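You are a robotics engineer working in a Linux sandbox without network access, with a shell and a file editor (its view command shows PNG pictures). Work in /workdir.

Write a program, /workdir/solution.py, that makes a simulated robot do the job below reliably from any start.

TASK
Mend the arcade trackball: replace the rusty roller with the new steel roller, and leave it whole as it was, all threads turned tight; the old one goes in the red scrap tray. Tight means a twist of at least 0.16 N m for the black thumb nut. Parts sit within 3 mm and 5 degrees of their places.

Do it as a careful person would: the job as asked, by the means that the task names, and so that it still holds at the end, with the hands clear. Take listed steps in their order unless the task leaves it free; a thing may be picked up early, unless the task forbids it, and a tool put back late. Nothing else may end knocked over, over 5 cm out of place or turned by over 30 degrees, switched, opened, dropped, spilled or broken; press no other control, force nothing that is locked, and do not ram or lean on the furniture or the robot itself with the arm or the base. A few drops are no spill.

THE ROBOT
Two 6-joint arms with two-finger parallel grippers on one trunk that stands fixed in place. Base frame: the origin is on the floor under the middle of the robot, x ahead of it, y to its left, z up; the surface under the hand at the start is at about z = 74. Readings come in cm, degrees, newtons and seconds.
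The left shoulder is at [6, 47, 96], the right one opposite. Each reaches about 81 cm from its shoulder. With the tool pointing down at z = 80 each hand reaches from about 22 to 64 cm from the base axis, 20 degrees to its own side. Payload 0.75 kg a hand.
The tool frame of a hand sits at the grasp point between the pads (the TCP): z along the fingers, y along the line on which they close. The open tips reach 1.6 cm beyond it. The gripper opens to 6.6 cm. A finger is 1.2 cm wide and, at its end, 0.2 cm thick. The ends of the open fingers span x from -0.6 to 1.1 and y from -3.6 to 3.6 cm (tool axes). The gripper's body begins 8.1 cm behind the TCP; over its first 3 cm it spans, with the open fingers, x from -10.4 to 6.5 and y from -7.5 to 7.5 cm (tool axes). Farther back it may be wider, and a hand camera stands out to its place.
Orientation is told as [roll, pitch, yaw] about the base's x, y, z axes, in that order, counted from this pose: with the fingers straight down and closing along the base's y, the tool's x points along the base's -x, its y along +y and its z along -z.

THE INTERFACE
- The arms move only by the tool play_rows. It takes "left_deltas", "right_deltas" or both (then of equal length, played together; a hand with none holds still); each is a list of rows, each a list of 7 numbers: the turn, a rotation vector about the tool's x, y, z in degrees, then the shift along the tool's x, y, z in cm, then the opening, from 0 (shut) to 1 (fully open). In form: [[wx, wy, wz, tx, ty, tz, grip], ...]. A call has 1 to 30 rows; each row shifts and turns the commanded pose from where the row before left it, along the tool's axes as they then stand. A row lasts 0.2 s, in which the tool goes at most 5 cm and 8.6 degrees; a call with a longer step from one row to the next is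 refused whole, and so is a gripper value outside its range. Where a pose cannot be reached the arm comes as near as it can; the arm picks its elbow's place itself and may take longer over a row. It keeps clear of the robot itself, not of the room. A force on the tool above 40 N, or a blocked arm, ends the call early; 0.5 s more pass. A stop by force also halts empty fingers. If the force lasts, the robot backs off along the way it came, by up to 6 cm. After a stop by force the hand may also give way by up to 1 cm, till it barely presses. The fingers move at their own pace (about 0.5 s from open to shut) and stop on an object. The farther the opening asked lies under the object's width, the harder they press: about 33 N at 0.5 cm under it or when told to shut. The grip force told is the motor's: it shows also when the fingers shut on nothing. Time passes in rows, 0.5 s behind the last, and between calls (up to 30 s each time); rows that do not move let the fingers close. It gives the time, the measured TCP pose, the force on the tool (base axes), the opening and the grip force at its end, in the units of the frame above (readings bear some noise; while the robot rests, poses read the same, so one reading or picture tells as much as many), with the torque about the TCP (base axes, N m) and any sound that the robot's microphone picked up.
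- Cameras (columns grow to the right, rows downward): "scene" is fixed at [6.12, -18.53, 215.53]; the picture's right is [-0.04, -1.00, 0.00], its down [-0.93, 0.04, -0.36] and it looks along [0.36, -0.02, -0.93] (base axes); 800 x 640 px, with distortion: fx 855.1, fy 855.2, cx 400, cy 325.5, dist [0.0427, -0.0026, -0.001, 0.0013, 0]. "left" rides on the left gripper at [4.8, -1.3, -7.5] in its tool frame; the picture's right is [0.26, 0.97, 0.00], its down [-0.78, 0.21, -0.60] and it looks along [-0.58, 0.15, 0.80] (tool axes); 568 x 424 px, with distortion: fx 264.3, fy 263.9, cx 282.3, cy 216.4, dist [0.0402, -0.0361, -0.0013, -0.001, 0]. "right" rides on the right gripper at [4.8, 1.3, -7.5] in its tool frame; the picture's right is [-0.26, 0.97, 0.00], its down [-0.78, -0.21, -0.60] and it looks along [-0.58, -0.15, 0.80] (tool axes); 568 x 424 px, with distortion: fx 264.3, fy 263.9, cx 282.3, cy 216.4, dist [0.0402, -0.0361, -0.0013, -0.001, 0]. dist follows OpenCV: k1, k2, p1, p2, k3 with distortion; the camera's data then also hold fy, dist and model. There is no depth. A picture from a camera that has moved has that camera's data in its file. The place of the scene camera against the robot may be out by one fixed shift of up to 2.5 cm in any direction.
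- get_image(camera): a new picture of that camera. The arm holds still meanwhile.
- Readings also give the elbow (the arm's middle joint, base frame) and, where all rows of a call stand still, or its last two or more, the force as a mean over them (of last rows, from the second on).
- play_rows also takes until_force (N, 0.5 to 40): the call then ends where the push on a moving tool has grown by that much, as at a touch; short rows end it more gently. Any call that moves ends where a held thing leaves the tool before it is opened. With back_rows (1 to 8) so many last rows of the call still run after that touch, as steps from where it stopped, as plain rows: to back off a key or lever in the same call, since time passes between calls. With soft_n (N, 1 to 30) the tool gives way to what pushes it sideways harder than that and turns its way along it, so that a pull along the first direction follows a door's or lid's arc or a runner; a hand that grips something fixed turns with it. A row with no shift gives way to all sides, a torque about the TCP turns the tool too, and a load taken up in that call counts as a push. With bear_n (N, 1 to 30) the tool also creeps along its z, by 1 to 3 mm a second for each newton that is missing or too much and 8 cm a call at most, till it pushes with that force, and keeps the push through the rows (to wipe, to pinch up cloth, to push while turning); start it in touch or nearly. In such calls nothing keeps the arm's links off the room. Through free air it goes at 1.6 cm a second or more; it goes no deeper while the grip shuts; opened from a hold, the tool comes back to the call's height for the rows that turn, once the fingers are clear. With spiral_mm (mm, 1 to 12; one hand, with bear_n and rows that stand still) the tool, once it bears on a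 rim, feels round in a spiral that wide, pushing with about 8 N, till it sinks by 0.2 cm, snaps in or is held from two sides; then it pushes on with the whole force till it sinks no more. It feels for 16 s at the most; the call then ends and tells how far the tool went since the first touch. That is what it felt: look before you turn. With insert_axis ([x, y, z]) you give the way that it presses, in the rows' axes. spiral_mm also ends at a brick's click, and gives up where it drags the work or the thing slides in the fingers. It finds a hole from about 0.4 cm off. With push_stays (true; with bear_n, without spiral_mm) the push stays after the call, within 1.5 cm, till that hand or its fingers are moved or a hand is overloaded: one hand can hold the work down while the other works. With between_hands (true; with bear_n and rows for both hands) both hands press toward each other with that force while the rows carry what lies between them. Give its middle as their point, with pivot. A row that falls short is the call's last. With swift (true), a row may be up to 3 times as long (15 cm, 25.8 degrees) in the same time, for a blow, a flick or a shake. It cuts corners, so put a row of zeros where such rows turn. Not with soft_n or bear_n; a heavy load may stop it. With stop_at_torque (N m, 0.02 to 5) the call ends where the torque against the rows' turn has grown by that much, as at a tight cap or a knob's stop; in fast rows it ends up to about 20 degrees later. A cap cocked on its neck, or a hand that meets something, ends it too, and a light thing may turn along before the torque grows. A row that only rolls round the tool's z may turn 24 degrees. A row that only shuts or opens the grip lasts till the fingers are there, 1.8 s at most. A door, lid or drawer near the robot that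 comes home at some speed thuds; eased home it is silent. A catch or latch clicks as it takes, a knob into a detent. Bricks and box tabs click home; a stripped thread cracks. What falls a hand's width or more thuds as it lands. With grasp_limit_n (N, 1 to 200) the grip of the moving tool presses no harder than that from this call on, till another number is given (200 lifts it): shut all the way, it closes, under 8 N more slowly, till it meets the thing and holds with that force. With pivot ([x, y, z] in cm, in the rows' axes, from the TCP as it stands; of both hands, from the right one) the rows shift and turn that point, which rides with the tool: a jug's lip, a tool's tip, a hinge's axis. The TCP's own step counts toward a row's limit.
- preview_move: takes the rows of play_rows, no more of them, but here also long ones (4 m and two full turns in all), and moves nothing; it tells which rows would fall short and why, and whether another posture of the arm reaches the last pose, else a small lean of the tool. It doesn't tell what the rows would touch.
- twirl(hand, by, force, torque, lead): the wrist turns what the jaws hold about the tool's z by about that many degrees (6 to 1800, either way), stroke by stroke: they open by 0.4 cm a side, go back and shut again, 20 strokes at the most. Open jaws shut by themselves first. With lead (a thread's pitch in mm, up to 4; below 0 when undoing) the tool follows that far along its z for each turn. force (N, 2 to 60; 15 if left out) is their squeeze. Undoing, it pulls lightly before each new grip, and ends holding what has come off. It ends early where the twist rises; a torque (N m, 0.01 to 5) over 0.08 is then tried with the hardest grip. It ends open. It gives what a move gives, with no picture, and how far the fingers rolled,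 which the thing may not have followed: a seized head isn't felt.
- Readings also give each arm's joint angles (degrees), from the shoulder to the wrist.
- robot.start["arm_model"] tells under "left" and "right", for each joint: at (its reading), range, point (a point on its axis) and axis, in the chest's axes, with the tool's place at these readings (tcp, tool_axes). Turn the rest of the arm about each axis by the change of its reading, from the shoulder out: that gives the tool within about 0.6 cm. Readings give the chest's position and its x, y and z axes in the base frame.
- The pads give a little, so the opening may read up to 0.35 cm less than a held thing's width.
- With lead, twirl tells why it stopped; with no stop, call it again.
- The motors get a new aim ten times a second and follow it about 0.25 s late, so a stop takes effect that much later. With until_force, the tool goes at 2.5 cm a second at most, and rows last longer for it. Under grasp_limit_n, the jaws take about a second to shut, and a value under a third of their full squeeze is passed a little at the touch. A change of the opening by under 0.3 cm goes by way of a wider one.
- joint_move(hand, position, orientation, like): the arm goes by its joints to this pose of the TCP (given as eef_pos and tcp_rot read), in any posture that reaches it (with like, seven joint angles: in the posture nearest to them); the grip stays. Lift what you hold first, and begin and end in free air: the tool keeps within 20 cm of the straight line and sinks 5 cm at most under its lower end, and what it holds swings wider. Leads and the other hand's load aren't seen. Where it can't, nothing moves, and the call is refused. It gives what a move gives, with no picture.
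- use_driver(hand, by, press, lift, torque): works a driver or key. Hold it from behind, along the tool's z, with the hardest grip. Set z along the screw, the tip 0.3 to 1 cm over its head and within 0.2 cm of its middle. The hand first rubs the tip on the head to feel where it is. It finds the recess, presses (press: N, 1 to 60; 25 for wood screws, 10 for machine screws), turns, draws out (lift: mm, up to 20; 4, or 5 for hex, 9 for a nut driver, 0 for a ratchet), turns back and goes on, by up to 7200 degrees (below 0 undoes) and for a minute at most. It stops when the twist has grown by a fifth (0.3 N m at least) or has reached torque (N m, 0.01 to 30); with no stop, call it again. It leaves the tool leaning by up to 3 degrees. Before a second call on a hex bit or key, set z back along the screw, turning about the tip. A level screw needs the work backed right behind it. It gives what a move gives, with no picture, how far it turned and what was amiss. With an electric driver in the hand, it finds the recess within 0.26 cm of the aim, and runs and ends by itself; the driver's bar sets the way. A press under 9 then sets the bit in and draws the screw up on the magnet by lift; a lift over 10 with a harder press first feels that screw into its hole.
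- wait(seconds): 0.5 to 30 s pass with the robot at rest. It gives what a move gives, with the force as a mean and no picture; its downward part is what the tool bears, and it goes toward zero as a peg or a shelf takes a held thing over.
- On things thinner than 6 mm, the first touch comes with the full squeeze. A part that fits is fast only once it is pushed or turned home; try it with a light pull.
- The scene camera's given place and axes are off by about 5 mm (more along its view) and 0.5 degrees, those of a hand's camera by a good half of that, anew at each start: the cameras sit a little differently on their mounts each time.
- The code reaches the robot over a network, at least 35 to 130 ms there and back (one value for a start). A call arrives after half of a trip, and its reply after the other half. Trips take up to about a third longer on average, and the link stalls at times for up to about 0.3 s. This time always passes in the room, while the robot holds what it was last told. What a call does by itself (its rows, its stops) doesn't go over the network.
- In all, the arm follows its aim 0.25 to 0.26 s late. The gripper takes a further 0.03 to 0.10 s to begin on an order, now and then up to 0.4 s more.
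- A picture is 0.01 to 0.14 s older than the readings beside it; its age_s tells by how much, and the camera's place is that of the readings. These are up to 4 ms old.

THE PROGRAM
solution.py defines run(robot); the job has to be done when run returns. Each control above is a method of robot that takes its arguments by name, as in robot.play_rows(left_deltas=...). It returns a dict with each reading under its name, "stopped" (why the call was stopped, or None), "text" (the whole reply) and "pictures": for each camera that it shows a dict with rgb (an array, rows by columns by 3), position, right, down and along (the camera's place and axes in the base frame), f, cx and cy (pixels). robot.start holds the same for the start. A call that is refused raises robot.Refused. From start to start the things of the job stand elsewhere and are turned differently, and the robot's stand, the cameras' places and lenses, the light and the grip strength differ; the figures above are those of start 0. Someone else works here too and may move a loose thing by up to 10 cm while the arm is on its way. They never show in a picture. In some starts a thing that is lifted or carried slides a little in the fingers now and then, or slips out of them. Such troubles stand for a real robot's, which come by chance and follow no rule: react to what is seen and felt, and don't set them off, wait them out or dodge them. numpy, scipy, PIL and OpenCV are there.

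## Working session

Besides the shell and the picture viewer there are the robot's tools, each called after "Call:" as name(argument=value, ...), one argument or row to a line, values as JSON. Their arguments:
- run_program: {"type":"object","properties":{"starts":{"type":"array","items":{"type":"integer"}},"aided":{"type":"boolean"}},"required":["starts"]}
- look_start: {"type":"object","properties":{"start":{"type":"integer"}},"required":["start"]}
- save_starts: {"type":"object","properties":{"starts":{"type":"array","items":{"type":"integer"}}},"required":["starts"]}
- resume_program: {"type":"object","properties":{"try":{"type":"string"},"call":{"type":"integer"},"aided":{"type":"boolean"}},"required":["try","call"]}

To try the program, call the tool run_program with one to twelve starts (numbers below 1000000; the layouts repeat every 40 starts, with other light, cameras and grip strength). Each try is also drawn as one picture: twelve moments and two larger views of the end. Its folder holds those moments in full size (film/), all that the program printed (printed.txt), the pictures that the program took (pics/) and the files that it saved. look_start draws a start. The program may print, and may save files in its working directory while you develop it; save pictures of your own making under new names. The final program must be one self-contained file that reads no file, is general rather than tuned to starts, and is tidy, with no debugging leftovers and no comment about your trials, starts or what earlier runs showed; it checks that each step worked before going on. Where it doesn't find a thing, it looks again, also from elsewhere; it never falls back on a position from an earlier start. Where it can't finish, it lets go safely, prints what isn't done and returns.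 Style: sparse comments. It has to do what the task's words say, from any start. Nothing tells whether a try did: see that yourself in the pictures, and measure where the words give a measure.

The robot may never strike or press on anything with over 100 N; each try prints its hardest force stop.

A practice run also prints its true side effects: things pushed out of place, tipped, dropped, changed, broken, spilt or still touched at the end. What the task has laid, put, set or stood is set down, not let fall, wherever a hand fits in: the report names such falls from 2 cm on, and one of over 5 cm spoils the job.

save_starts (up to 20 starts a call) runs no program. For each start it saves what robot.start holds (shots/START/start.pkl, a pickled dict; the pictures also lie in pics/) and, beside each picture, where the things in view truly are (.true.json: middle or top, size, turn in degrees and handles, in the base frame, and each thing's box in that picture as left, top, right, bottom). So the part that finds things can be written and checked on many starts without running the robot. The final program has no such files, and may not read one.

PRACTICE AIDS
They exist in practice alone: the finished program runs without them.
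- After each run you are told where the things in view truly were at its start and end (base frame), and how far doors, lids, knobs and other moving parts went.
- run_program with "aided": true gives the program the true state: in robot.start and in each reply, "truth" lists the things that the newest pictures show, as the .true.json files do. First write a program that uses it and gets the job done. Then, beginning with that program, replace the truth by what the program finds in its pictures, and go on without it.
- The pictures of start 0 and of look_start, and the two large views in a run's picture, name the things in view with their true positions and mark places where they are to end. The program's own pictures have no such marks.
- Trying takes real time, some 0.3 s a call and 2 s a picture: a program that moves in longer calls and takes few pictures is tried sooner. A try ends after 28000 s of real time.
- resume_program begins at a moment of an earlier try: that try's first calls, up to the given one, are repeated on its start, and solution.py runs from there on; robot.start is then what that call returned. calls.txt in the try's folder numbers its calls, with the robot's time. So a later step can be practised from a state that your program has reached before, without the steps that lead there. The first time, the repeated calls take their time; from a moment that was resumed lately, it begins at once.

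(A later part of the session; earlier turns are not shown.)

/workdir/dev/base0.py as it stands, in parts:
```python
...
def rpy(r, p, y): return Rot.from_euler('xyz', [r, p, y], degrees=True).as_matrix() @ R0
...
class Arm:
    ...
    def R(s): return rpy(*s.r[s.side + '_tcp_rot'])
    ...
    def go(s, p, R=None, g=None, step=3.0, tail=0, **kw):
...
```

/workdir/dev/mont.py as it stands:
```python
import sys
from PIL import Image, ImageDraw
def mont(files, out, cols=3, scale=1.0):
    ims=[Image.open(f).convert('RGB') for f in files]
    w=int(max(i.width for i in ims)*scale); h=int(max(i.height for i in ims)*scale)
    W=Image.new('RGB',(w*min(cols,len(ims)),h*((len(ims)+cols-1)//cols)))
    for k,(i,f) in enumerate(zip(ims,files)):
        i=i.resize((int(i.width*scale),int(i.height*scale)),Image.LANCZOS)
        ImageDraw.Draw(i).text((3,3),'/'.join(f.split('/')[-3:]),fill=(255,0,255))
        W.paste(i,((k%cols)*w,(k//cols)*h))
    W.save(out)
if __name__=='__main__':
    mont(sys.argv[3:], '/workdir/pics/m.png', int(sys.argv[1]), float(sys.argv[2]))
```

View /workdir/pics/m.png

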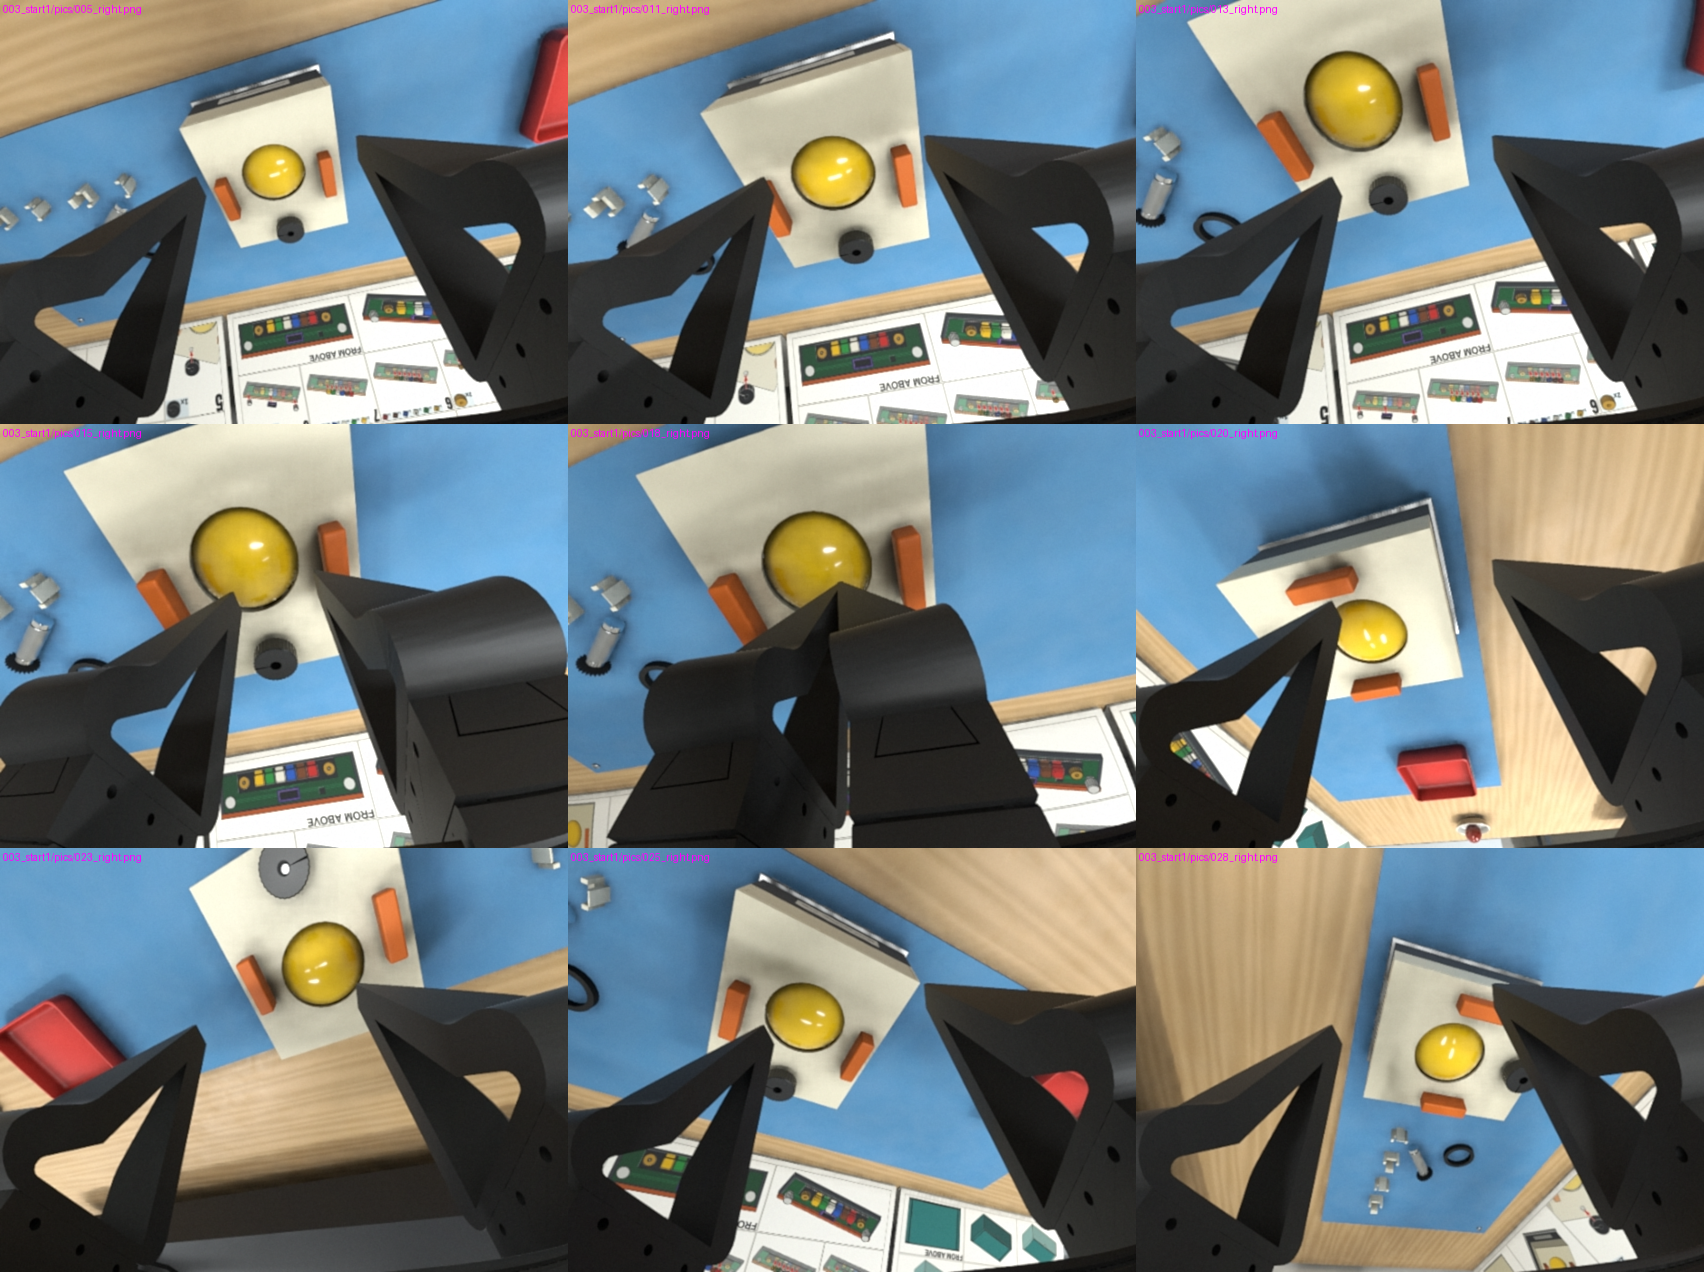

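```bash
cd /workdir
cat > dev/e2.py <<'EOF'
def lean(yaw, l): return Rot.from_euler('z', yaw, degrees=True).as_matrix() @ rpy(0, -l, 0)
def ok(p, R, sy=-47):
    w = np.array(p) - 19.97 * R[:, 2]
    return np.linalg.norm(w - [6, sy, 96]) < 59.8
def run(robot):
    A, B = Arm(robot, 'right'), Arm(robot, 'left')
    T = {t['name']: t for t in robot.start['truth'] if 'centre' in t}
    h = np.array(T['large yellow ball']['centre'])
    D = []
    def pic(arm, tag):
        r = arm.pic(); w = robot.wait(seconds=0.5)
        D.append(dict(tag=tag, side=arm.side, pic=r['pictures'][arm.side], truth=r['truth'], r=arm.r, w=w, cp=arm.cp, cR=arm.cR))
    A.go([25, -40, 105], rpy(0, 0, 0))
    B.go([h[0] + 5, h[1] + 18, 85], lean(-90, 0), tail=2)
    for g in (1, .8, .6, .4, .2, 0.05):
        B.go(B.cp, g=g, tail=2); pic(B, 'fing')
    B.go(B.cp + [0, 0, 10], g=1)
    B.go([25, 35, 105], rpy(0, 0, 0))
    A.go([h[0] + 8, h[1] - 14, 95], lean(-90, 0), tail=2)
    A.go([h[0] + 8, h[1] - 22, 83], lean(-90, 0), tail=2)
    for g in (1, .8, .6, .4, .2, 0.05):
        A.go(A.cp, g=g, tail=2); pic(A, 'fing')
    A.go([h[0] - 3, h[1] - 10, 92], lean(0, 0), g=1, tail=2)
    rng = np.random.default_rng(int(h[1] * -7 + robot.start['right_eef_pos'][0] * 100))
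    n = 0
    while n < 36:
        yaw = rng.uniform(-40, 130); l = rng.uniform(-8, 25); R = lean(yaw, l) @ Rot.from_euler('x', rng.uniform(-10, 10), degrees=True).as_matrix()
        z = rng.uniform(87, 93)
        look = R @ np.array([-.5, -.14, .85])
        p = np.array([h[0] + 1, h[1], 81.3]) - look * (z - 81.3) / -look[2] + [*rng.uniform(-1, 1, 2), 0]
        Rm = A.cR @ Rot.from_rotvec(Rot.from_matrix(A.cR.T @ R).as_rotvec() / 2).as_matrix()
        if not ok(p, R) or not ok((p + A.cp) / 2, Rm): continue
        A.go(p, R, tail=3); pic(A, 'cover'); n += 1
    pickle.dump((robot.start['arm_model'], D), open('log.pkl', 'wb'))
EOF
cat dev/base0.py dev/e2.py > solution.py; sed -i 's/        s.show(.go.)/        if s.r["stopped"] or "short" in s.r["text"]: print(s.r["text"])/' solution.py
```

```text
(no output)
```

Call:
run_program(
  starts=[1,2,5],
  aided=true,
)

```text
start 1: the program ran to its end; ended at 177 s after 151 calls; force stops 0; side effects: none; picture: runs/004_start1/film.png
truly, at the start (base frame, cm): new steel roller middle [49.8, -24.1, 75.7], turned -57.0 degrees; large yellow ball middle [46.0, -4.0, 79.6], turned -90.0 degrees; cream trackball cover middle [46.8, -4.0, 80.7], turned -90.0 degrees; black thumb nut middle [51.6, -4.0, 82.0], turned -90.0 degrees; red scrap tray top [47.5, 27.0, 75.2], turned -90.0 degrees; arcade trackball housing middle [46.9, -4.0, 78.3], turned -90.0 degrees; blue work board middle [53.5, -4.0, 75.4], turned -90.0 degrees; red scrap tray middle [47.5, 27.0, 76.0], turned -90.0 degrees
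truly, at the end (base frame, cm): new steel roller middle [49.8, -24.1, 75.7], turned -57.0 degrees; large yellow ball middle [46.0, -4.0, 79.6], turned -90.0 degrees; cream trackball cover middle [46.8, -4.0, 80.7], turned -90.0 degrees; black thumb nut middle [51.6, -4.0, 82.0], turned -90.0 degrees; red scrap tray top [47.5, 27.0, 75.2], turned -90.0 degrees; arcade trackball housing middle [46.9, -4.0, 78.3], turned -90.0 degrees; blue work board middle [53.5, -4.0, 75.4], turned -90.0 degrees; red scrap tray middle [47.5, 27.0, 76.0], turned -90.0 degrees; red trackball ball middle [45.7, 52.6, 76.4], turned -32.0 degrees; small white dish middle [45.7, 52.6, 75.0], turned -32.0 degrees; keypad leaflet middle [83.9, 1.0, 87.3], turned -90.0 degrees

start 2: the program ran to its end; ended at 199 s after 151 calls; force stops 0; side effects: none; picture: runs/004_start2/film.png
truly, at the start (base frame, cm): new steel roller middle [34.7, -16.7, 74.9], turned 159.0 degrees; large yellow ball middle [46.0, -9.0, 79.6], turned -90.0 degrees; cream trackball cover middle [46.9, -9.0, 80.7], turned -90.0 degrees; black thumb nut middle [51.6, -9.0, 82.0], turned -90.0 degrees; red scrap tray top [47.5, 22.0, 75.2], turned -90.0 degrees; red scrap tray middle [47.5, 22.0, 76.0], turned -90.0 degrees; arcade trackball housing middle [46.9, -9.0, 78.3], turned -90.0 degrees; blue work board middle [53.5, -9.0, 75.4], turned -90.0 degrees
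truly, at the end (base frame, cm): new steel roller middle [34.7, -16.7, 74.9], turned 159.0 degrees; large yellow ball middle [46.0, -9.0, 79.6], turned -90.0 degrees; cream trackball cover middle [46.9, -9.0, 80.7], turned -90.0 degrees; black thumb nut middle [51.6, -9.0, 82.0], turned -90.0 degrees; red scrap tray top [47.5, 22.0, 75.2], turned -90.0 degrees; arcade trackball housing middle [46.9, -9.0, 78.3], turned -90.0 degrees; blue work board middle [53.5, -9.0, 75.4], turned -90.0 degrees; red scrap tray middle [47.5, 22.0, 76.0], turned -90.0 degrees; red trackball ball middle [50.8, 46.5, 76.4], turned 2.0 degrees; small white dish middle [50.8, 46.5, 75.0], turned 2.0 degrees
time: 21.4
left_eef_pos: [50.74, 8.95, 90.6]
left_tcp_rot: [-0.3, -0.2, -90.0]
left_contact_force: [-2.3, 0.9, 0.1]
left_wrist_torque: [-0.03, -0.13, 0.02]
left_width: 6.6
left_grasp_force: 0.0
left_joint angles: [40.2, 62.4, 0.0, 16.1, 0.3, 101.5, -49.8]
left_elbow: [28.4, 28.0, 104.6]
left hand out of reach, approached as far as the arm can: row 3 (row 3: the arm is stretched; short by 1.7 cm and 0.0 degrees)
right_eef_pos: [24.92, -40.03, 104.94]
right_tcp_rot: [0.4, 0.2, -0.3]
right_contact_force: [0.8, 0.5, -0.5]
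right_wrist_torque: [-0.01, 0.0, -0.02]
right_width: 6.6
right_grasp_force: 0.1
right_joint angles: [19.7, -29.9, 0.0, 120.0, 0.5, 90.0, 20.0]
right_elbow: [-3.19, -50.3, 125.02]
left joints allow a turn about the tool's z of: [120.0, -220.0]
chest position: [0.01, 0.01, 95.99]
chest axes: [[1.0, 0.0, 0.0], [0.0, 1.0, 0.0], [0.0, 0.0, 1.0]]

start 5: the program ran to its end; ended at 183 s after 151 calls; force stops 0; side effects: none; picture: runs/004_start5/film.png
truly, at the start (base frame, cm): new steel roller middle [43.6, -18.5, 75.7], turned -144.0 degrees; large yellow ball middle [46.0, -4.0, 79.6], turned -90.0 degrees; cream trackball cover middle [46.9, -4.0, 80.7], turned -90.0 degrees; black thumb nut middle [51.6, -4.0, 82.0], turned -90.0 degrees; red scrap tray top [47.5, 27.0, 75.2], turned -90.0 degrees; red scrap tray middle [47.5, 27.0, 76.0], turned -90.0 degrees; arcade trackball housing middle [46.9, -4.0, 78.3], turned -90.0 degrees; blue work board middle [53.5, -4.0, 75.4], turned -90.0 degrees; red trackball ball middle [46.4, 51.2, 76.4], turned -16.0 degrees; small white dish middle [46.4, 51.2, 75.0], turned -16.0 degrees
truly, at the end (base frame, cm): new steel roller middle [43.6, -18.5, 75.7], turned -144.0 degrees; large yellow ball middle [46.0, -4.0, 79.6], turned -90.0 degrees; cream trackball cover middle [46.9, -4.0, 80.7], turned -90.0 degrees; black thumb nut middle [51.6, -4.0, 82.0], turned -90.0 degrees; red scrap tray top [47.5, 27.0, 75.2], turned -90.0 degrees; arcade trackball housing middle [46.9, -4.0, 78.3], turned -90.0 degrees; blue work board middle [53.5, -4.0, 75.4], turned -90.0 degrees; red scrap tray middle [47.5, 27.0, 76.0], turned -90.0 degrees; keypad leaflet middle [83.9, 1.0, 87.3], turned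 -90.0 degrees; red trackball ball middle [46.4, 51.2, 76.4], turned -16.0 degrees; small white dish middle [46.4, 51.2, 75.0], turned -16.0 degrees
```

```bash
ls /workdir/runs
```

```text
003_start1
004_start1
004_start2
004_start5
```

```bash
cd /workdir; python3 -c "
import pickle, numpy as np
from PIL import Image
m,D=pickle.load(open('runs/004_start1/log.pkl','rb'))
W=Image.new('RGB',(1704,1272))
for k,i in enumerate([0,3,6,9]):
    im=Image.fromarray((255*(D[i]['pic']['rgb']/255.)**0.55).astype('uint8')).resize((852,636),Image.LANCZOS)
    W.paste(im,((k%2)*852,(k//2)*636))
W.save('pics/m.png')
print([d['w'][d['side']+'_width'] for d in D[:12]])
print(D[20]['truth'])
"
```

```text
[6.61, 5.28, 3.99, 2.59, 1.29, 0.38, 6.61, 5.28, 3.99, 2.59, 1.29, 0.38]
[{'name': 'new steel roller', 'centre': [49.8, -24.1, 75.7], 'size': [5.6, 2.3, 2.3], 'yaw': -57.0, 'tilt': 9, 'foot_top_z': [74.2, 77.2]}, {'name': 'large yellow ball', 'centre': [46.0, -4.0, 79.6], 'size': [5.7, 5.7, 5.7], 'yaw': -90.0, 'tilt': 0, 'foot_top_z': [76.7, 82.5]}, {'name': 'cream trackball cover', 'centre': [46.8, -4.0, 80.7], 'size': [11.0, 12.7, 4.2], 'yaw': -90.0, 'tilt': 0, 'foot_top_z': [78.6, 82.8]}, {'name': 'black thumb nut', 'centre': [51.6, -4.0, 82.0], 'size': [2.6, 2.5, 1.4], 'yaw': -90.0, 'tilt': 0, 'foot_top_z': [81.3, 82.7]}, {'name': 'arcade trackball housing', 'centre': [46.9, -4.0, 78.3], 'size': [11.6, 13.3, 7.1], 'yaw': -90.0, 'tilt': 0, 'foot_top_z': [74.8, 81.9]}, {'name': 'blue work board', 'centre': [53.5, -4.0, 75.4], 'size': [80.0, 30.0, 2.9], 'yaw': -90.0, 'tilt': 0, 'foot_top_z': [74.0, 76.9]}, {'name': 'red scrap tray', 'centre': [47.5, 27.0, 76.0], 'size': [12.0, 10.0, 2.5], 'yaw': -90.0, 'tilt': 0, 'foot_top_z': [74.8, 77.3]}, {'name': 'red trackball ball', 'centre':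 [45.7, 52.6, 76.4], 'size': [3.4, 3.4, 3.4], 'yaw': -32.0, 'tilt': 0, 'foot_top_z': [74.7, 78.1]}, {'name': 'small white dish', 'centre': [45.7, 52.6, 75.0], 'size': [7.0, 6.8, 1.9], 'yaw': -32.0, 'tilt': 0, 'foot_top_z': [74.0, 75.9]}, {'name': 'keypad leaflet', 'centre': [83.9, 1.0, 87.3], 'size': [42.0, 19.3, 26.5], 'yaw': -90.0, 'tilt': 0, 'foot_top_z': [74.0, 100.5]}]
```

View /workdir/pics/m.png

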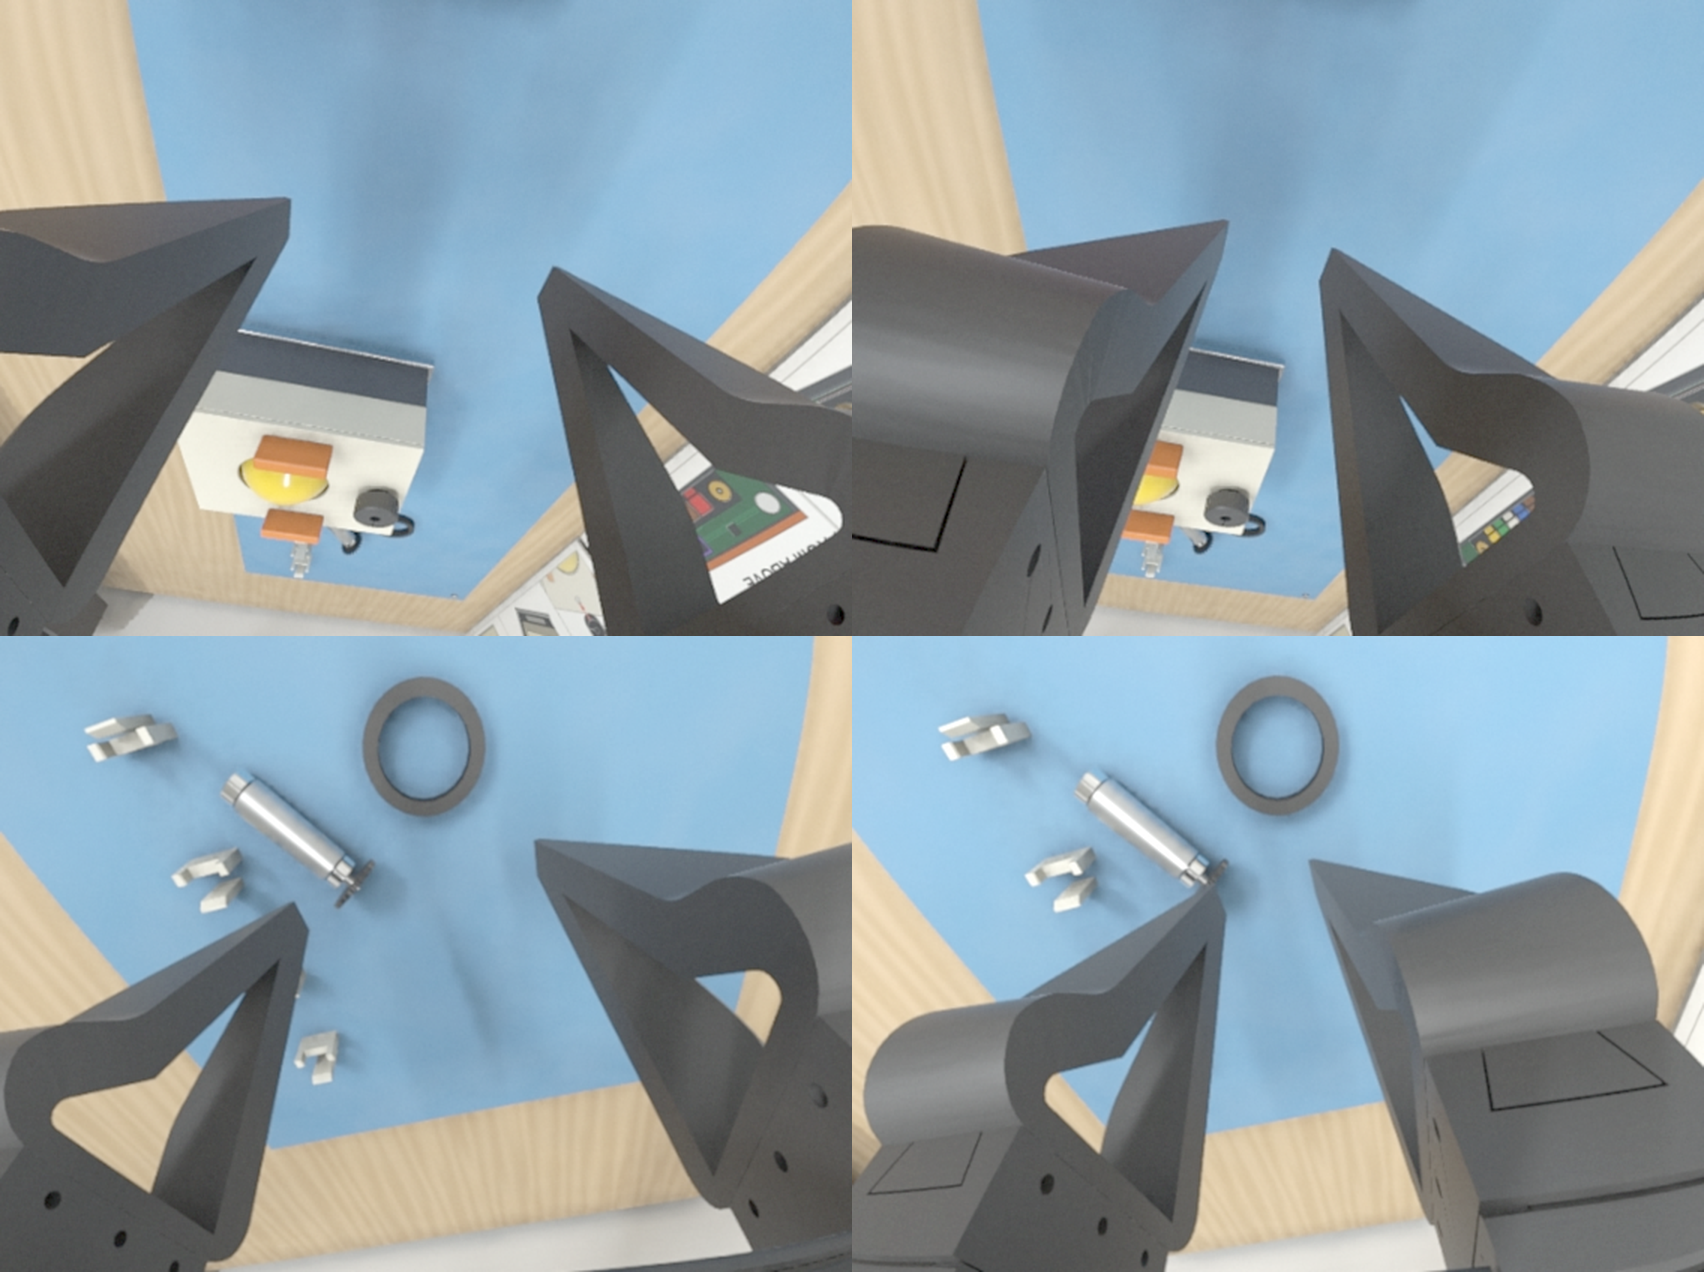

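```bash
cd /workdir; cat > dev/v0.py <<'EOF'
import numpy as np, cv2, pickle
from scipy.spatial.transform import Rotation as Rot
from scipy.optimize import least_squares
R0 = np.diag([-1., 1., -1.])
def rpy(r, p, y): return Rot.from_euler('xyz', [r, p, y], degrees=True).as_matrix() @ R0
def pose(R, p):
    T = np.eye(4); T[:3,:3] = R; T[:3,3] = p; return T
def tw(x): return pose(Rot.from_rotvec(x[:3], degrees=True).as_matrix(), x[3:6])
def untw(T): return np.r_[Rot.from_matrix(T[:3,:3]).as_rotvec(degrees=True), T[:3,3]]
inv = np.linalg.inv
def app(T, P): return np.asarray(P) @ T[:3,:3].T + T[:3,3]
def camT(p):
    return pose(Rot.from_matrix(np.c_[p['right'], p['down'], p['along']]).as_matrix(), p['position'])
def toolT(r, s): return pose(rpy(*r[s+'_tcp_rot']), r[s+'_eef_pos'])
def proj(p, P):
    x, y = P[...,0]/P[...,2], P[...,1]/P[...,2]
    k1,k2,p1,p2,k3 = p['dist']; r2 = np.minimum(x*x+y*y, 2.2); g = 1+r2*(k1+r2*k2)
    return np.stack([p['f']*(x*g+2*p1*x*y+p2*(r2+2*x*x))+p['cx'], p['fy']*(y*g+p1*(r2+2*y*y)+2*p2*x*y)+p['cy']], -1)
def ray(p, uv):
    K = np.array([[p['f'],0,p['cx']],[0,p['fy'],p['cy']],[0,0,1]])
    q = cv2.undistortPoints(np.array(uv, float).reshape(-1,1,2), K, np.array(p['dist'],float)).reshape(-1,2)
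    return np.c_[q, np.ones(len(q))]
def search(F, uv, n, reach):
    s = np.arange(-reach-1, reach+1.01, .5)
    g = (uv[:,None] + n[:,None]*s[None,:,None]).astype('float32')
    v = cv2.remap(F, g[...,0], g[...,1], cv2.INTER_LINEAR, borderMode=cv2.BORDER_REPLICATE)
    d = v[:,:-4] - v[:,4:]; s = s[2:-2]
    k = np.clip(d.argmax(1), 1, len(s)-2); i = np.arange(len(k))
    a,b,c = d[i,k-1], d[i,k], d[i,k+1]
    return s[k] + .25*np.clip((a-c)/np.minimum(a-2*b+c,-1e-6),-1,1), b
np.set_printoptions(precision=3, suppress=True, linewidth=160)
EOF
cat > dev/fing1.py <<'EOF'
from v0 import *
M={}
for s in ('left','right'):
    L=[]
    for k in range(40):
        d=pickle.load(open(f'../shots/{k}/start.pkl','rb'))
        L.append(untw(inv(toolT(d,s))@camT(d['pictures'][s])))
    print(s,np.mean(L,0),np.std(L,0)); M[s]=tw(np.mean(L,0))
pickle.dump(M,open('mount.pkl','wb'))
m,D=pickle.load(open('../runs/004_start1/log.pkl','rb'))
def bp(i,pts,y):
    p=D[i]['pic'];T=M[D[i]['side']]
    r=ray(p,np.array(pts)/1.5)@T[:3,:3].T
    print(T[:3,3]+r*((y-T[1,3])/r[:,1])[:,None])
bp(6,[(296,266),(308,294),(243,600),(118,385),(60,387),(5,470),(215,625)],-3.3)
bp(6,[(535,205),(537,240),(700,552),(665,265),(740,242),(815,340),(725,572)],3.3)
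bp(0,[(290,199),(289,236),(90,600),(103,262)],-3.3)
bp(0,[(554,267),(538,298),(607,630),(770,403)],3.3)
def tri(a,b,sg):
    p=D[6]['pic'];T=M['right']; r=ray(p,np.array([a,b])/1.5)@T[:3,:3].T
    o=[T[:3,3]-[0,sg*w/2,0] for w in (6.61,2.59)]
    t=np.linalg.lstsq(np.c_[r[0],-r[1]],o[1]-o[0],rcond=None)[0]; print('tri',o[0]+t[0]*r[0],o[1]+t[1]*r[1])
tri((535,205),(1310-852,224),1); tri((308,294),(1226-852,275),-1); tri((118,385),(1107-852,358),-1);tri((215,625),(1175-852,615),-1)
EOF
cd dev; python3 fing1.py
```

```text
left [-31.163 -23.965  72.438   4.822  -1.276  -7.456] [0.059 0.065 0.062 0.056 0.05  0.018]
right [-25.679 -33.357 100.808   4.821   1.279  -7.332] [0.067 0.065 0.064 0.054 0.056 0.023]
[[ 0.78  -3.3    2.118]
 [-0.039 -3.3    1.982]
 [-1.433 -3.3   -4.877]
 [ 2.333 -3.3   -3.783]
 [ 2.811 -3.3   -4.275]
 [ 2.656 -3.3   -5.209]
 [-0.981 -3.3   -5.342]]
[[ 0.144  3.3    3.716]
 [-1.054  3.3    3.931]
 [-1.222  3.3   -5.006]
 [ 2.125  3.3   -3.431]
 [ 2.908  3.3   -4.476]
 [ 2.626  3.3   -5.345]
 [-0.776  3.3   -5.418]]
[[ 1.207 -3.3    1.103]
 [ 0.27  -3.3    1.221]
 [-0.392 -3.3   -5.953]
 [ 2.765 -3.3   -4.668]]
[[ 0.868  3.3    1.781]
 [-0.118  3.3    1.77 ]
 [-1.558  3.3   -5.373]
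 [ 2.574  3.3   -4.426]]
tri [ 0.574 -0.191  2.702] [ 0.585 -0.191  2.706]
tri [-0.199 -0.146  2.288] [-0.112 -0.15   2.332]
tri [ 2.14  -0.35  -3.508] [ 2.119 -0.35  -3.523]
tri [-2.266 -1.009 -4.902] [-2.267 -1.009 -4.905]
```

```bash
cd /workdir/dev; cat > fing2.py <<'EOF'
from v0 import *
from scipy.sparse import lil_matrix
M=pickle.load(open('mount.pkl','rb'))
# A(x,y,z) B(x,y,z) C(x,y) A2(dy) D(x,y)
g0=np.array([.6,0,2.2, -.2,0,2.2, -1.3,0, .1, 2.2,1.4])
def pts(g,w):
    A=g[0:3];B=g[3:6];C=np.r_[g[6:8],-5];A2=A+[0,g[8],0];D=np.r_[g[9:11],-3.5]
    P=[];Q=[];I=[]
    for sg in (-1,1):
        for a,b,ts in ((C,B,np.linspace(.15,.95,24)),(B,A,np.linspace(.25,.75,6)),(A2,D,np.linspace(.06,.6 if w>3.5 else .3,16))):
            p=a+(b-a)*ts[:,None]; f=lambda p:(p+[0,w/2,0])*[1,sg,1]
            P.append(f(p));Q.append(f(p+(b-a)*.01));I+= [sg]*len(ts)
    return np.vstack(P),np.vstack(Q),np.array(I)
obs=[]
for k in range(40):
    d=pickle.load(open(f'../shots/{k}/start.pkl','rb'))
    for s in ('left','right'):
        pics=[(d['pictures'][s],d[s+'_width'])]
        if k in (1,2,5):
            m,D=pickle.load(open(f'../runs/004_start{k}/log.pkl','rb'))
            pics+=[(e['pic'],e['w'][s+'_width']) for e in D if e['tag']=='fing' and e['side']==s and e['w'][s+'_width']>2]
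        for p,w in pics: p['F']=cv2.GaussianBlur(-np.log(np.clip(p['rgb'].max(2).astype('float32'),0,150)+25),(0,0),.6)
        obs.append(dict(k=k,s=s,pics=pics,x=np.zeros(6)))
def meas(o,g,reach):
    o['m']=[]
    for p,w in o['pics']:
        P,Q,I=pts(g,w);Ti=inv(M[o['s']]@tw(o['x']))
        uv=proj(p,app(Ti,P));t=proj(p,app(Ti,Q))-uv;t/=np.linalg.norm(t,axis=1)[:,None]
        n=np.c_[t[:,1],-t[:,0]]*I[:,None]
        off,st=search(p['F'],uv,n,reach)
        o['m'].append((uv+n*off[:,None],n,st>.15))
sig=np.array([.3]*3+[.25]*3)
def res(o,g,x):
    R=[x/sig]
    for (p,w),(m,n,ok) in zip(o['pics'],o['m']):
        P,_,_=pts(g,w); r=((proj(p,app(inv(M[o['s']]@tw(x)),P))-m)*n).sum(1)*ok/.5
        R.append(np.sign(r)*np.sqrt(np.log1p((r/SC)**2))*SC)
    return np.concatenate(R)
g=g0
for reach in (22,15,8,5,4,3,3):
    SC=reach/2
    for o in obs:
        for _ in range(2):
            meas(o,g,reach); o['x']=least_squares(lambda x:res(o,g,x),o['x'],max_nfev=8).x
    for it in range(4):
        H=np.eye(len(g))*1; b=(g-g0)*1.; L=[]
        for o in obs:
            r=res(o,g,o['x']); Jx=np.array([(res(o,g,o['x']+e*1e-4)-r)/1e-4 for e in np.eye(6)]).T
            Jg=np.array([(res(o,g+e*1e-4,o['x'])-r)/1e-4 for e in np.eye(len(g))]).T
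            Pj=np.linalg.pinv(Jx); Jr=Jg-Jx@(Pj@Jg); H+=Jr.T@Jr; b+=Jr.T@r; L.append((Pj@r,Pj@Jg))
        dg=-np.linalg.solve(H,b); g=g+dg
        for o,(a,bb) in zip(obs,L): o['x']=o['x']-a-bb@dg
    print(reach,g,np.median([np.std(res(o,g,o['x'])[6:])*.5 for o in obs]))
print(np.sqrt(np.diag(inv(H))))
for s in ('left','right'):
    X=np.array([o['x'] for o in obs if o['s']==s]); print(s,X.mean(0),X.std(0)); print(np.array([np.std(res(o,g,o['x'])[6:])*.5 for o in obs if o['s']==s]).round(2))
pickle.dump((g,{(o['k'],o['s']):o['x'] for o in obs}),open('fing.pkl','wb'))
for o in obs:
    if o['k'] in (1,2,5): print(o['k'],o['s'],o['x'])
EOF
time python3 fing2.py
```

```text
22 [ 0.901  0.018  1.846 -0.05  -0.001  1.777 -2.426  0.634  0.184  2.033  2.292] 1.2087921629057052
15 [ 0.867  0.025  1.7   -0.103  0.035  1.724 -2.513  0.694  0.27   1.944  2.438] 0.8232063391500689
8 [ 0.871  0.019  1.669 -0.084  0.018  1.668 -2.484  0.677  0.264  1.944  2.408] 0.3849875388178871
5 [ 0.874  0.014  1.647 -0.078  0.009  1.634 -2.484  0.673  0.246  1.932  2.405] 0.30069713477646814
4 [ 0.874  0.013  1.639 -0.078  0.007  1.625 -2.485  0.672  0.24   1.926  2.409] 0.25629412272780416
3 [ 0.872  0.012  1.63  -0.079  0.004  1.61  -2.488  0.671  0.233  1.918  2.412] 0.20791983910515044
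3 [ 0.872  0.012  1.629 -0.079  0.003  1.61  -2.489  0.672  0.234  1.918  2.412] 0.2099076656719805
[0.029 0.004 0.03  0.029 0.002 0.029 0.03  0.005 0.014 0.03  0.027]
left [-0.044  0.233 -0.038 -0.004 -0.018  0.03 ] [0.126 0.187 0.184 0.128 0.157 0.373]
[0.22 0.25 0.28 0.32 0.25 0.18 0.24 0.2  0.16 0.24 0.19 0.26 0.25 0.2  0.21 0.15 0.17 0.18 0.16 0.27 0.31 0.28 0.23 0.33 0.24 0.26 0.28 0.27 0.3  0.25 0.18
 0.27 0.28 0.32 0.34 0.15 0.14 0.2  0.3  0.26]
right [-0.007 -0.08  -0.034  0.048  0.043 -0.046] [0.139 0.15  0.187 0.182 0.165 0.286]
[0.21 0.29 0.17 0.23 0.17 0.17 0.18 0.14 0.17 0.23 0.19 0.23 0.29 0.18 0.21 0.24 0.19 0.21 0.17 0.25 0.26 0.25 0.2  0.27 0.18 0.16 0.19 0.24 0.13 0.15 0.2
 0.18 0.21 0.22 0.15 0.18 0.17 0.26 0.21 0.16]
1 left [ 0.29   0.573 -0.056 -0.011  0.133  0.062]
1 right [ 0.029 -0.125  0.053  0.202  0.303 -0.883]
2 left [-0.108  0.137 -0.116 -0.091 -0.117 -0.287]
2 right [ 0.03  -0.03  -0.338  0.2   -0.143  0.681]
5 left [ 0.01   0.037 -0.152  0.002  0.312  0.067]
5 right [ 0.093 -0.033  0.329  0.056  0.332  0.225]
real	0m18.651s
user	0m18.524s
sys	0m0.312s
```

```bash
cd /workdir/dev; cat > cov1.py <<'EOF'
from v0 import *
import sys
M=pickle.load(open('mount.pkl','rb')); gf,X=pickle.load(open('fing.pkl','rb'))
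def searchc(I, uv, n, reach):
    s = np.arange(-reach-1, reach+1.01, .5)
    g = (uv[:,None] + n[:,None]*s[None,:,None]).astype('float32')
    v = cv2.remap(I, g[...,0], g[...,1], cv2.INTER_LINEAR, borderMode=cv2.BORDER_REPLICATE)
    d = np.linalg.norm(v[:,:-4] - v[:,4:],axis=2); s = s[2:-2]
    k = np.clip(d.argmax(1), 1, len(s)-2); i = np.arange(len(k))
    a,b,c = d[i,k-1], d[i,k], d[i,k+1]
    return s[k] + .25*np.clip((a-c)/np.minimum(a-2*b+c,-1e-6),-1,1), b
def boxedges(lo,hi,c,n):
    P=[];Q=[];V=[]
    B=np.array([lo,hi],float)
    for a in range(3):
        b,d=(a+1)%3,(a+2)%3
        for i in (0,1):
            for j in (0,1):
                f1=(c[b]-B[i,b])*(2*i-1)>0; f2=(c[d]-B[j,d])*(2*j-1)>0
                p=np.zeros((n[a],3)); p[:,a]=B[0,a]+(B[1,a]-B[0,a])*(np.arange(n[a])+.8)/(n[a]+.6); p[:,b]=B[i,b];p[:,d]=B[j,d]
                P.append(p);Q.append(p+np.eye(3)[a]*.01);V+=[f1!=f2]*n[a]
    return np.vstack(P),np.vstack(Q),np.array(V)
def model(g,c):
    L=[boxedges([-5.5,-5.5,78.6],[7.2,5.5,81.3],c,(25,22,4)),boxedges([g[0],g[2],81.3],[g[1],g[3],g[4]],c,(10,3,4)),boxedges([g[0],-g[3],81.3],[g[1],-g[2],g[4]],c,(10,3,4)),
       boxedges([-7.5,-40,74],[22.5,40,74.8],c,(20,60,1))]
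    return [np.concatenate(x) for x in zip(*L)]
g=np.array([-.8,2.5,3.7,4.7,82.8])
obs=[]
for k in (1,2,5):
    m,D=pickle.load(open(f'../runs/004_start{k}/log.pkl','rb'))
    h=np.array([46,-9 if k==2 else -4,0.])
    C=[e for e in D if e['tag']=='cover']
    fm=cv2.dilate((np.median([e['pic']['rgb'].max(2) for e in C],0)<75).astype('uint8'),np.ones((9,9),'uint8'))
    for e in C:
        p=e['pic'];I=p['rgb'].astype('float32');T=pose(np.eye(3),-h)@camT(p)@tw(X[k,'right'])
        hsv=cv2.cvtColor(p['rgb'],cv2.COLOR_RGB2HSV); ym=((hsv[...,0]>19)&(hsv[...,0]<32)&(hsv[...,1]>170)&(hsv[...,2]>90)).astype('uint8')
        n,l,st,ce=cv2.connectedComponentsWithStats(ym);i=1+st[1:,4].argmax()
        a=ray(p,ce[i])[0];b=app(inv(T),[0,0,81.5]);a/=np.linalg.norm(a);b/=np.linalg.norm(b)
        T1=T@tw(np.r_[np.degrees(np.cross(a,b)),0,0,0])
        obs.append(dict(k=k,e=e,p=p,I=I,T0=T,T=T1,fm=fm,h=h,model=m))
def meas(o,reach):
    o['c']=o['T'][:3,3].copy();P,Q,V=model(g,o['c']);Ti=inv(o['T']);p=o['p']
    Pc=app(Ti,P);uv=proj(p,Pc);t=proj(p,app(Ti,Q))-uv;t/=np.linalg.norm(t,axis=1)[:,None]; n=np.c_[t[:,1],-t[:,0]]
    V=V&(Pc[:,2]>1)&(uv[:,0]>3)&(uv[:,0]<564)&(uv[:,1]>3)&(uv[:,1]<420)
    off,st=searchc(o['I'],uv,n,reach);m=uv+n*off[:,None];mi=np.clip(m,0,[567,423]).astype(int)
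    V&=(o['fm'][mi[:,1],mi[:,0]]==0)&(st>15)
    o['m']=m[V],n[V],V
def res(o,g,x):
    m,n,V=o['m'];P=model(g,o['c'])[0][V]
    r=((proj(o['p'],app(inv(o['T']@tw(x)),P))-m)*n).sum(1)
    return np.sign(r)*np.sqrt(np.log1p((r/SC)**2))*SC
for reach in (20,14,10,8,6,4,3,3,2):
    SC=reach/5
    for o in obs:
        meas(o,reach); o['T']=o['T']@tw(least_squares(lambda x:np.r_[res(o,g,x),x*.3],np.zeros(6),max_nfev=6).x)
    if reach<14:
        H=np.eye(len(g));b=np.zeros(len(g));z=np.zeros(6)
        for o in obs:
            r=res(o,g,z); Jx=np.array([(res(o,g,e*1e-4)-r)/1e-4 for e in np.eye(6)]).T
            Jg=np.array([(res(o,g+e*1e-4,z)-r)/1e-4 for e in np.eye(len(g))]).T
            Jr=Jg-Jx@(np.linalg.pinv(Jx)@Jg); H+=Jr.T@Jr; b+=Jr.T@r
        g=g-np.linalg.solve(H,b)
    print(reach,g,np.median([np.std(res(o,g,np.zeros(6))) for o in obs]))
out=[]
for o in obs:
    Mo=M['right']@tw(X[o['k'],'right']); Tt=pose(np.eye(3),o['h'])@o['T']@inv(Mo); Tr=camT(o['p'])@inv(M['right'])
    er=untw(inv(Tr)@Tt); s=np.std(res(o,g,np.zeros(6)))
    if len(out)%4==0: print(o['k'],round(s,2),'rot(base)',Tr[:3,:3]@er[:3],'dp',Tt[:3,3]-Tr[:3,3],o['e']['w']['right_joint angles'])
    out.append(dict(k=o['k'],s=s,Tt=Tt,Tr=Tr,r=o['e']['r'],w=o['e']['w'],model=o['model'],cp=o['e']['cp'],cR=o['e']['cR']))
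pickle.dump(out,open('cov1.pkl','wb'))
EOF
time python3 cov1.py
```

```text
20 [-0.8  2.5  3.7  4.7 82.8] 3.762386790710755
14 [-0.8  2.5  3.7  4.7 82.8] 2.3671691187587096
10 [-0.934  2.564  3.735  4.671 82.745] 1.5448614344912788
8 [-0.947  2.563  3.745  4.667 82.737] 1.1625594388513316
6 [-0.952  2.561  3.749  4.669 82.741] 0.8153782333823899
4 [-0.955  2.56   3.75   4.67  82.747] 0.5316595802898291
3 [-0.956  2.559  3.751  4.669 82.75 ] 0.40181776867796537
3 [-0.957  2.559  3.751  4.669 82.75 ] 0.4009949733657035
2 [-0.957  2.558  3.751  4.668 82.752] 0.27906569964607186
1 0.25 rot(base) [ 2.815 -2.865  0.668] dp [-0.436  1.095  0.585] [51.1, 38.1, 0.0, 68.6, -3.2, 60.3, 55.7]
1 0.26 rot(base) [ 2.638 -3.231  0.536] dp [-0.241  0.806  0.372] [41.0, 31.7, 0.0, 68.2, 2.0, 73.4, -60.7]
1 0.33 rot(base) [ 2.87  -3.13   0.204] dp [-0.307  0.898  0.334] [46.0, 35.5, 0.0, 65.2, 5.0, 77.0, 2.2]
1 0.29 rot(base) [ 1.96  -3.755 -0.365] dp [-0.051  0.579  0.38 ] [35.0, 29.6, 0.0, 80.8, 15.6, 62.7, -53.5]
1 0.38 rot(base) [3.406 3.378 1.585] dp [-0.356  1.352  1.777] [61.1, 18.2, 0.0, 99.7, -20.8, 48.3, 40.4]
1 0.51 rot(base) [-1.528  0.792 -0.903] dp [-0.753  2.074  1.839] [53.9, 22.5, 0.0, 98.8, -12.2, 38.1, 22.9]
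1 0.25 rot(base) [ 2.646 -3.233  0.229] dp [-0.216  0.78   0.388] [41.6, 37.3, 0.0, 67.2, 6.1, 67.9, -54.1]
1 0.31 rot(base) [ 2.746 -3.29  -0.162] dp [-0.347  0.849  0.07 ] [43.0, 49.8, 0.0, 40.5, 8.9, 96.6, -6.5]
1 0.31 rot(base) [ 3.16  -2.571  1.178] dp [-0.508  1.125  0.458] [51.4, 33.1, 0.0, 78.4, -8.7, 59.5, 0.4]
2 0.39 rot(base) [ 0.01   5.696 -1.975] dp [ 1.008 -0.177  1.497] [63.8, 6.3, 0.0, 113.5, -26.1, 46.9, 48.7]
2 0.31 rot(base) [ 0.109  1.054 -1.05 ] dp [ 0.175 -0.205  0.102] [46.0, 39.4, 0.0, 60.2, 5.3, 72.4, 79.8]
2 0.21 rot(base) [ 0.2    0.947 -1.208] dp [ 0.143 -0.155  0.113] [44.8, 38.7, 0.0, 64.9, 2.1, 75.3, 45.0]
2 0.31 rot(base) [ 0.185  0.939 -1.395] dp [ 0.19  -0.194  0.062] [49.7, 30.3, 0.0, 80.8, -7.4, 61.8, 34.6]
2 0.23 rot(base) [ 0.186  1.021 -1.106] dp [ 0.143 -0.152  0.109] [43.9, 34.4, 0.0, 71.4, 8.4, 67.5, 58.2]
2 0.27 rot(base) [-0.073  0.811 -1.359] dp [ 0.209 -0.205  0.096] [54.0, 46.1, 0.0, 47.5, -8.8, 89.5, 75.1]
2 0.19 rot(base) [ 0.387  1.19  -1.177] dp [ 0.123 -0.069  0.04 ] [39.5, 29.7, 0.0, 82.7, 4.5, 61.1, -40.8]
2 0.25 rot(base) [ 0.095  1.01  -1.017] dp [ 0.144 -0.2    0.122] [44.2, 49.9, 0.0, 46.5, 4.7, 82.6, 76.6]
2 0.24 rot(base) [ 0.524  1.325 -0.904] dp [0.054 0.015 0.153] [25.6, 34.7, 0.0, 74.4, 19.7, 73.2, -91.6]
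5 0.27 rot(base) [-1.406 -1.812  0.795] dp [-0.131  0.187 -0.135] [38.8, 41.3, 0.0, 59.3, 8.2, 77.5, -54.5]
5 0.43 rot(base) [-0.726  2.721  1.392] dp [0.55  0.512 0.584] [55.7, 25.2, 0.0, 91.1, -13.9, 50.0, 30.2]
5 0.27 rot(base) [-1.721 -1.514  0.522] dp [-0.214  0.159 -0.263] [29.1, 40.8, 0.0, 54.3, 17.9, 86.3, -78.0]
5 0.28 rot(base) [-0.786 -2.358  0.702] dp [-0.076  0.245 -0.006] [53.5, 44.9, 0.0, 45.2, -4.7, 91.6, 27.3]
5 0.45 rot(base) [-1.429  3.467  0.233] dp [0.536 0.587 0.607] [52.6, 33.8, 0.0, 77.6, -6.9, 56.0, 31.4]
5 0.3 rot(base) [-1.563 -1.672  0.554] dp [-0.198  0.177 -0.241] [35.5, 50.8, 0.0, 45.3, 15.0, 85.4, -68.9]
5 0.3 rot(base) [-0.978 -2.314  0.6  ] dp [-0.084  0.211 -0.085] [50.1, 45.0, 0.0, 46.9, 3.7, 87.1, 43.8]
5 0.28 rot(base) [-1.719 -1.494  0.725] dp [-0.253  0.121 -0.301] [30.6, 43.4, 0.0, 59.2, 20.6, 81.3, -79.9]
5 0.31 rot(base) [-1.407 -1.766  0.914] dp [-0.159  0.205 -0.167] [37.9, 39.0, 0.0, 66.0, 11.6, 72.0, -53.4]
real	0m30.640s
user	0m30.469s
sys	0m0.419s
```

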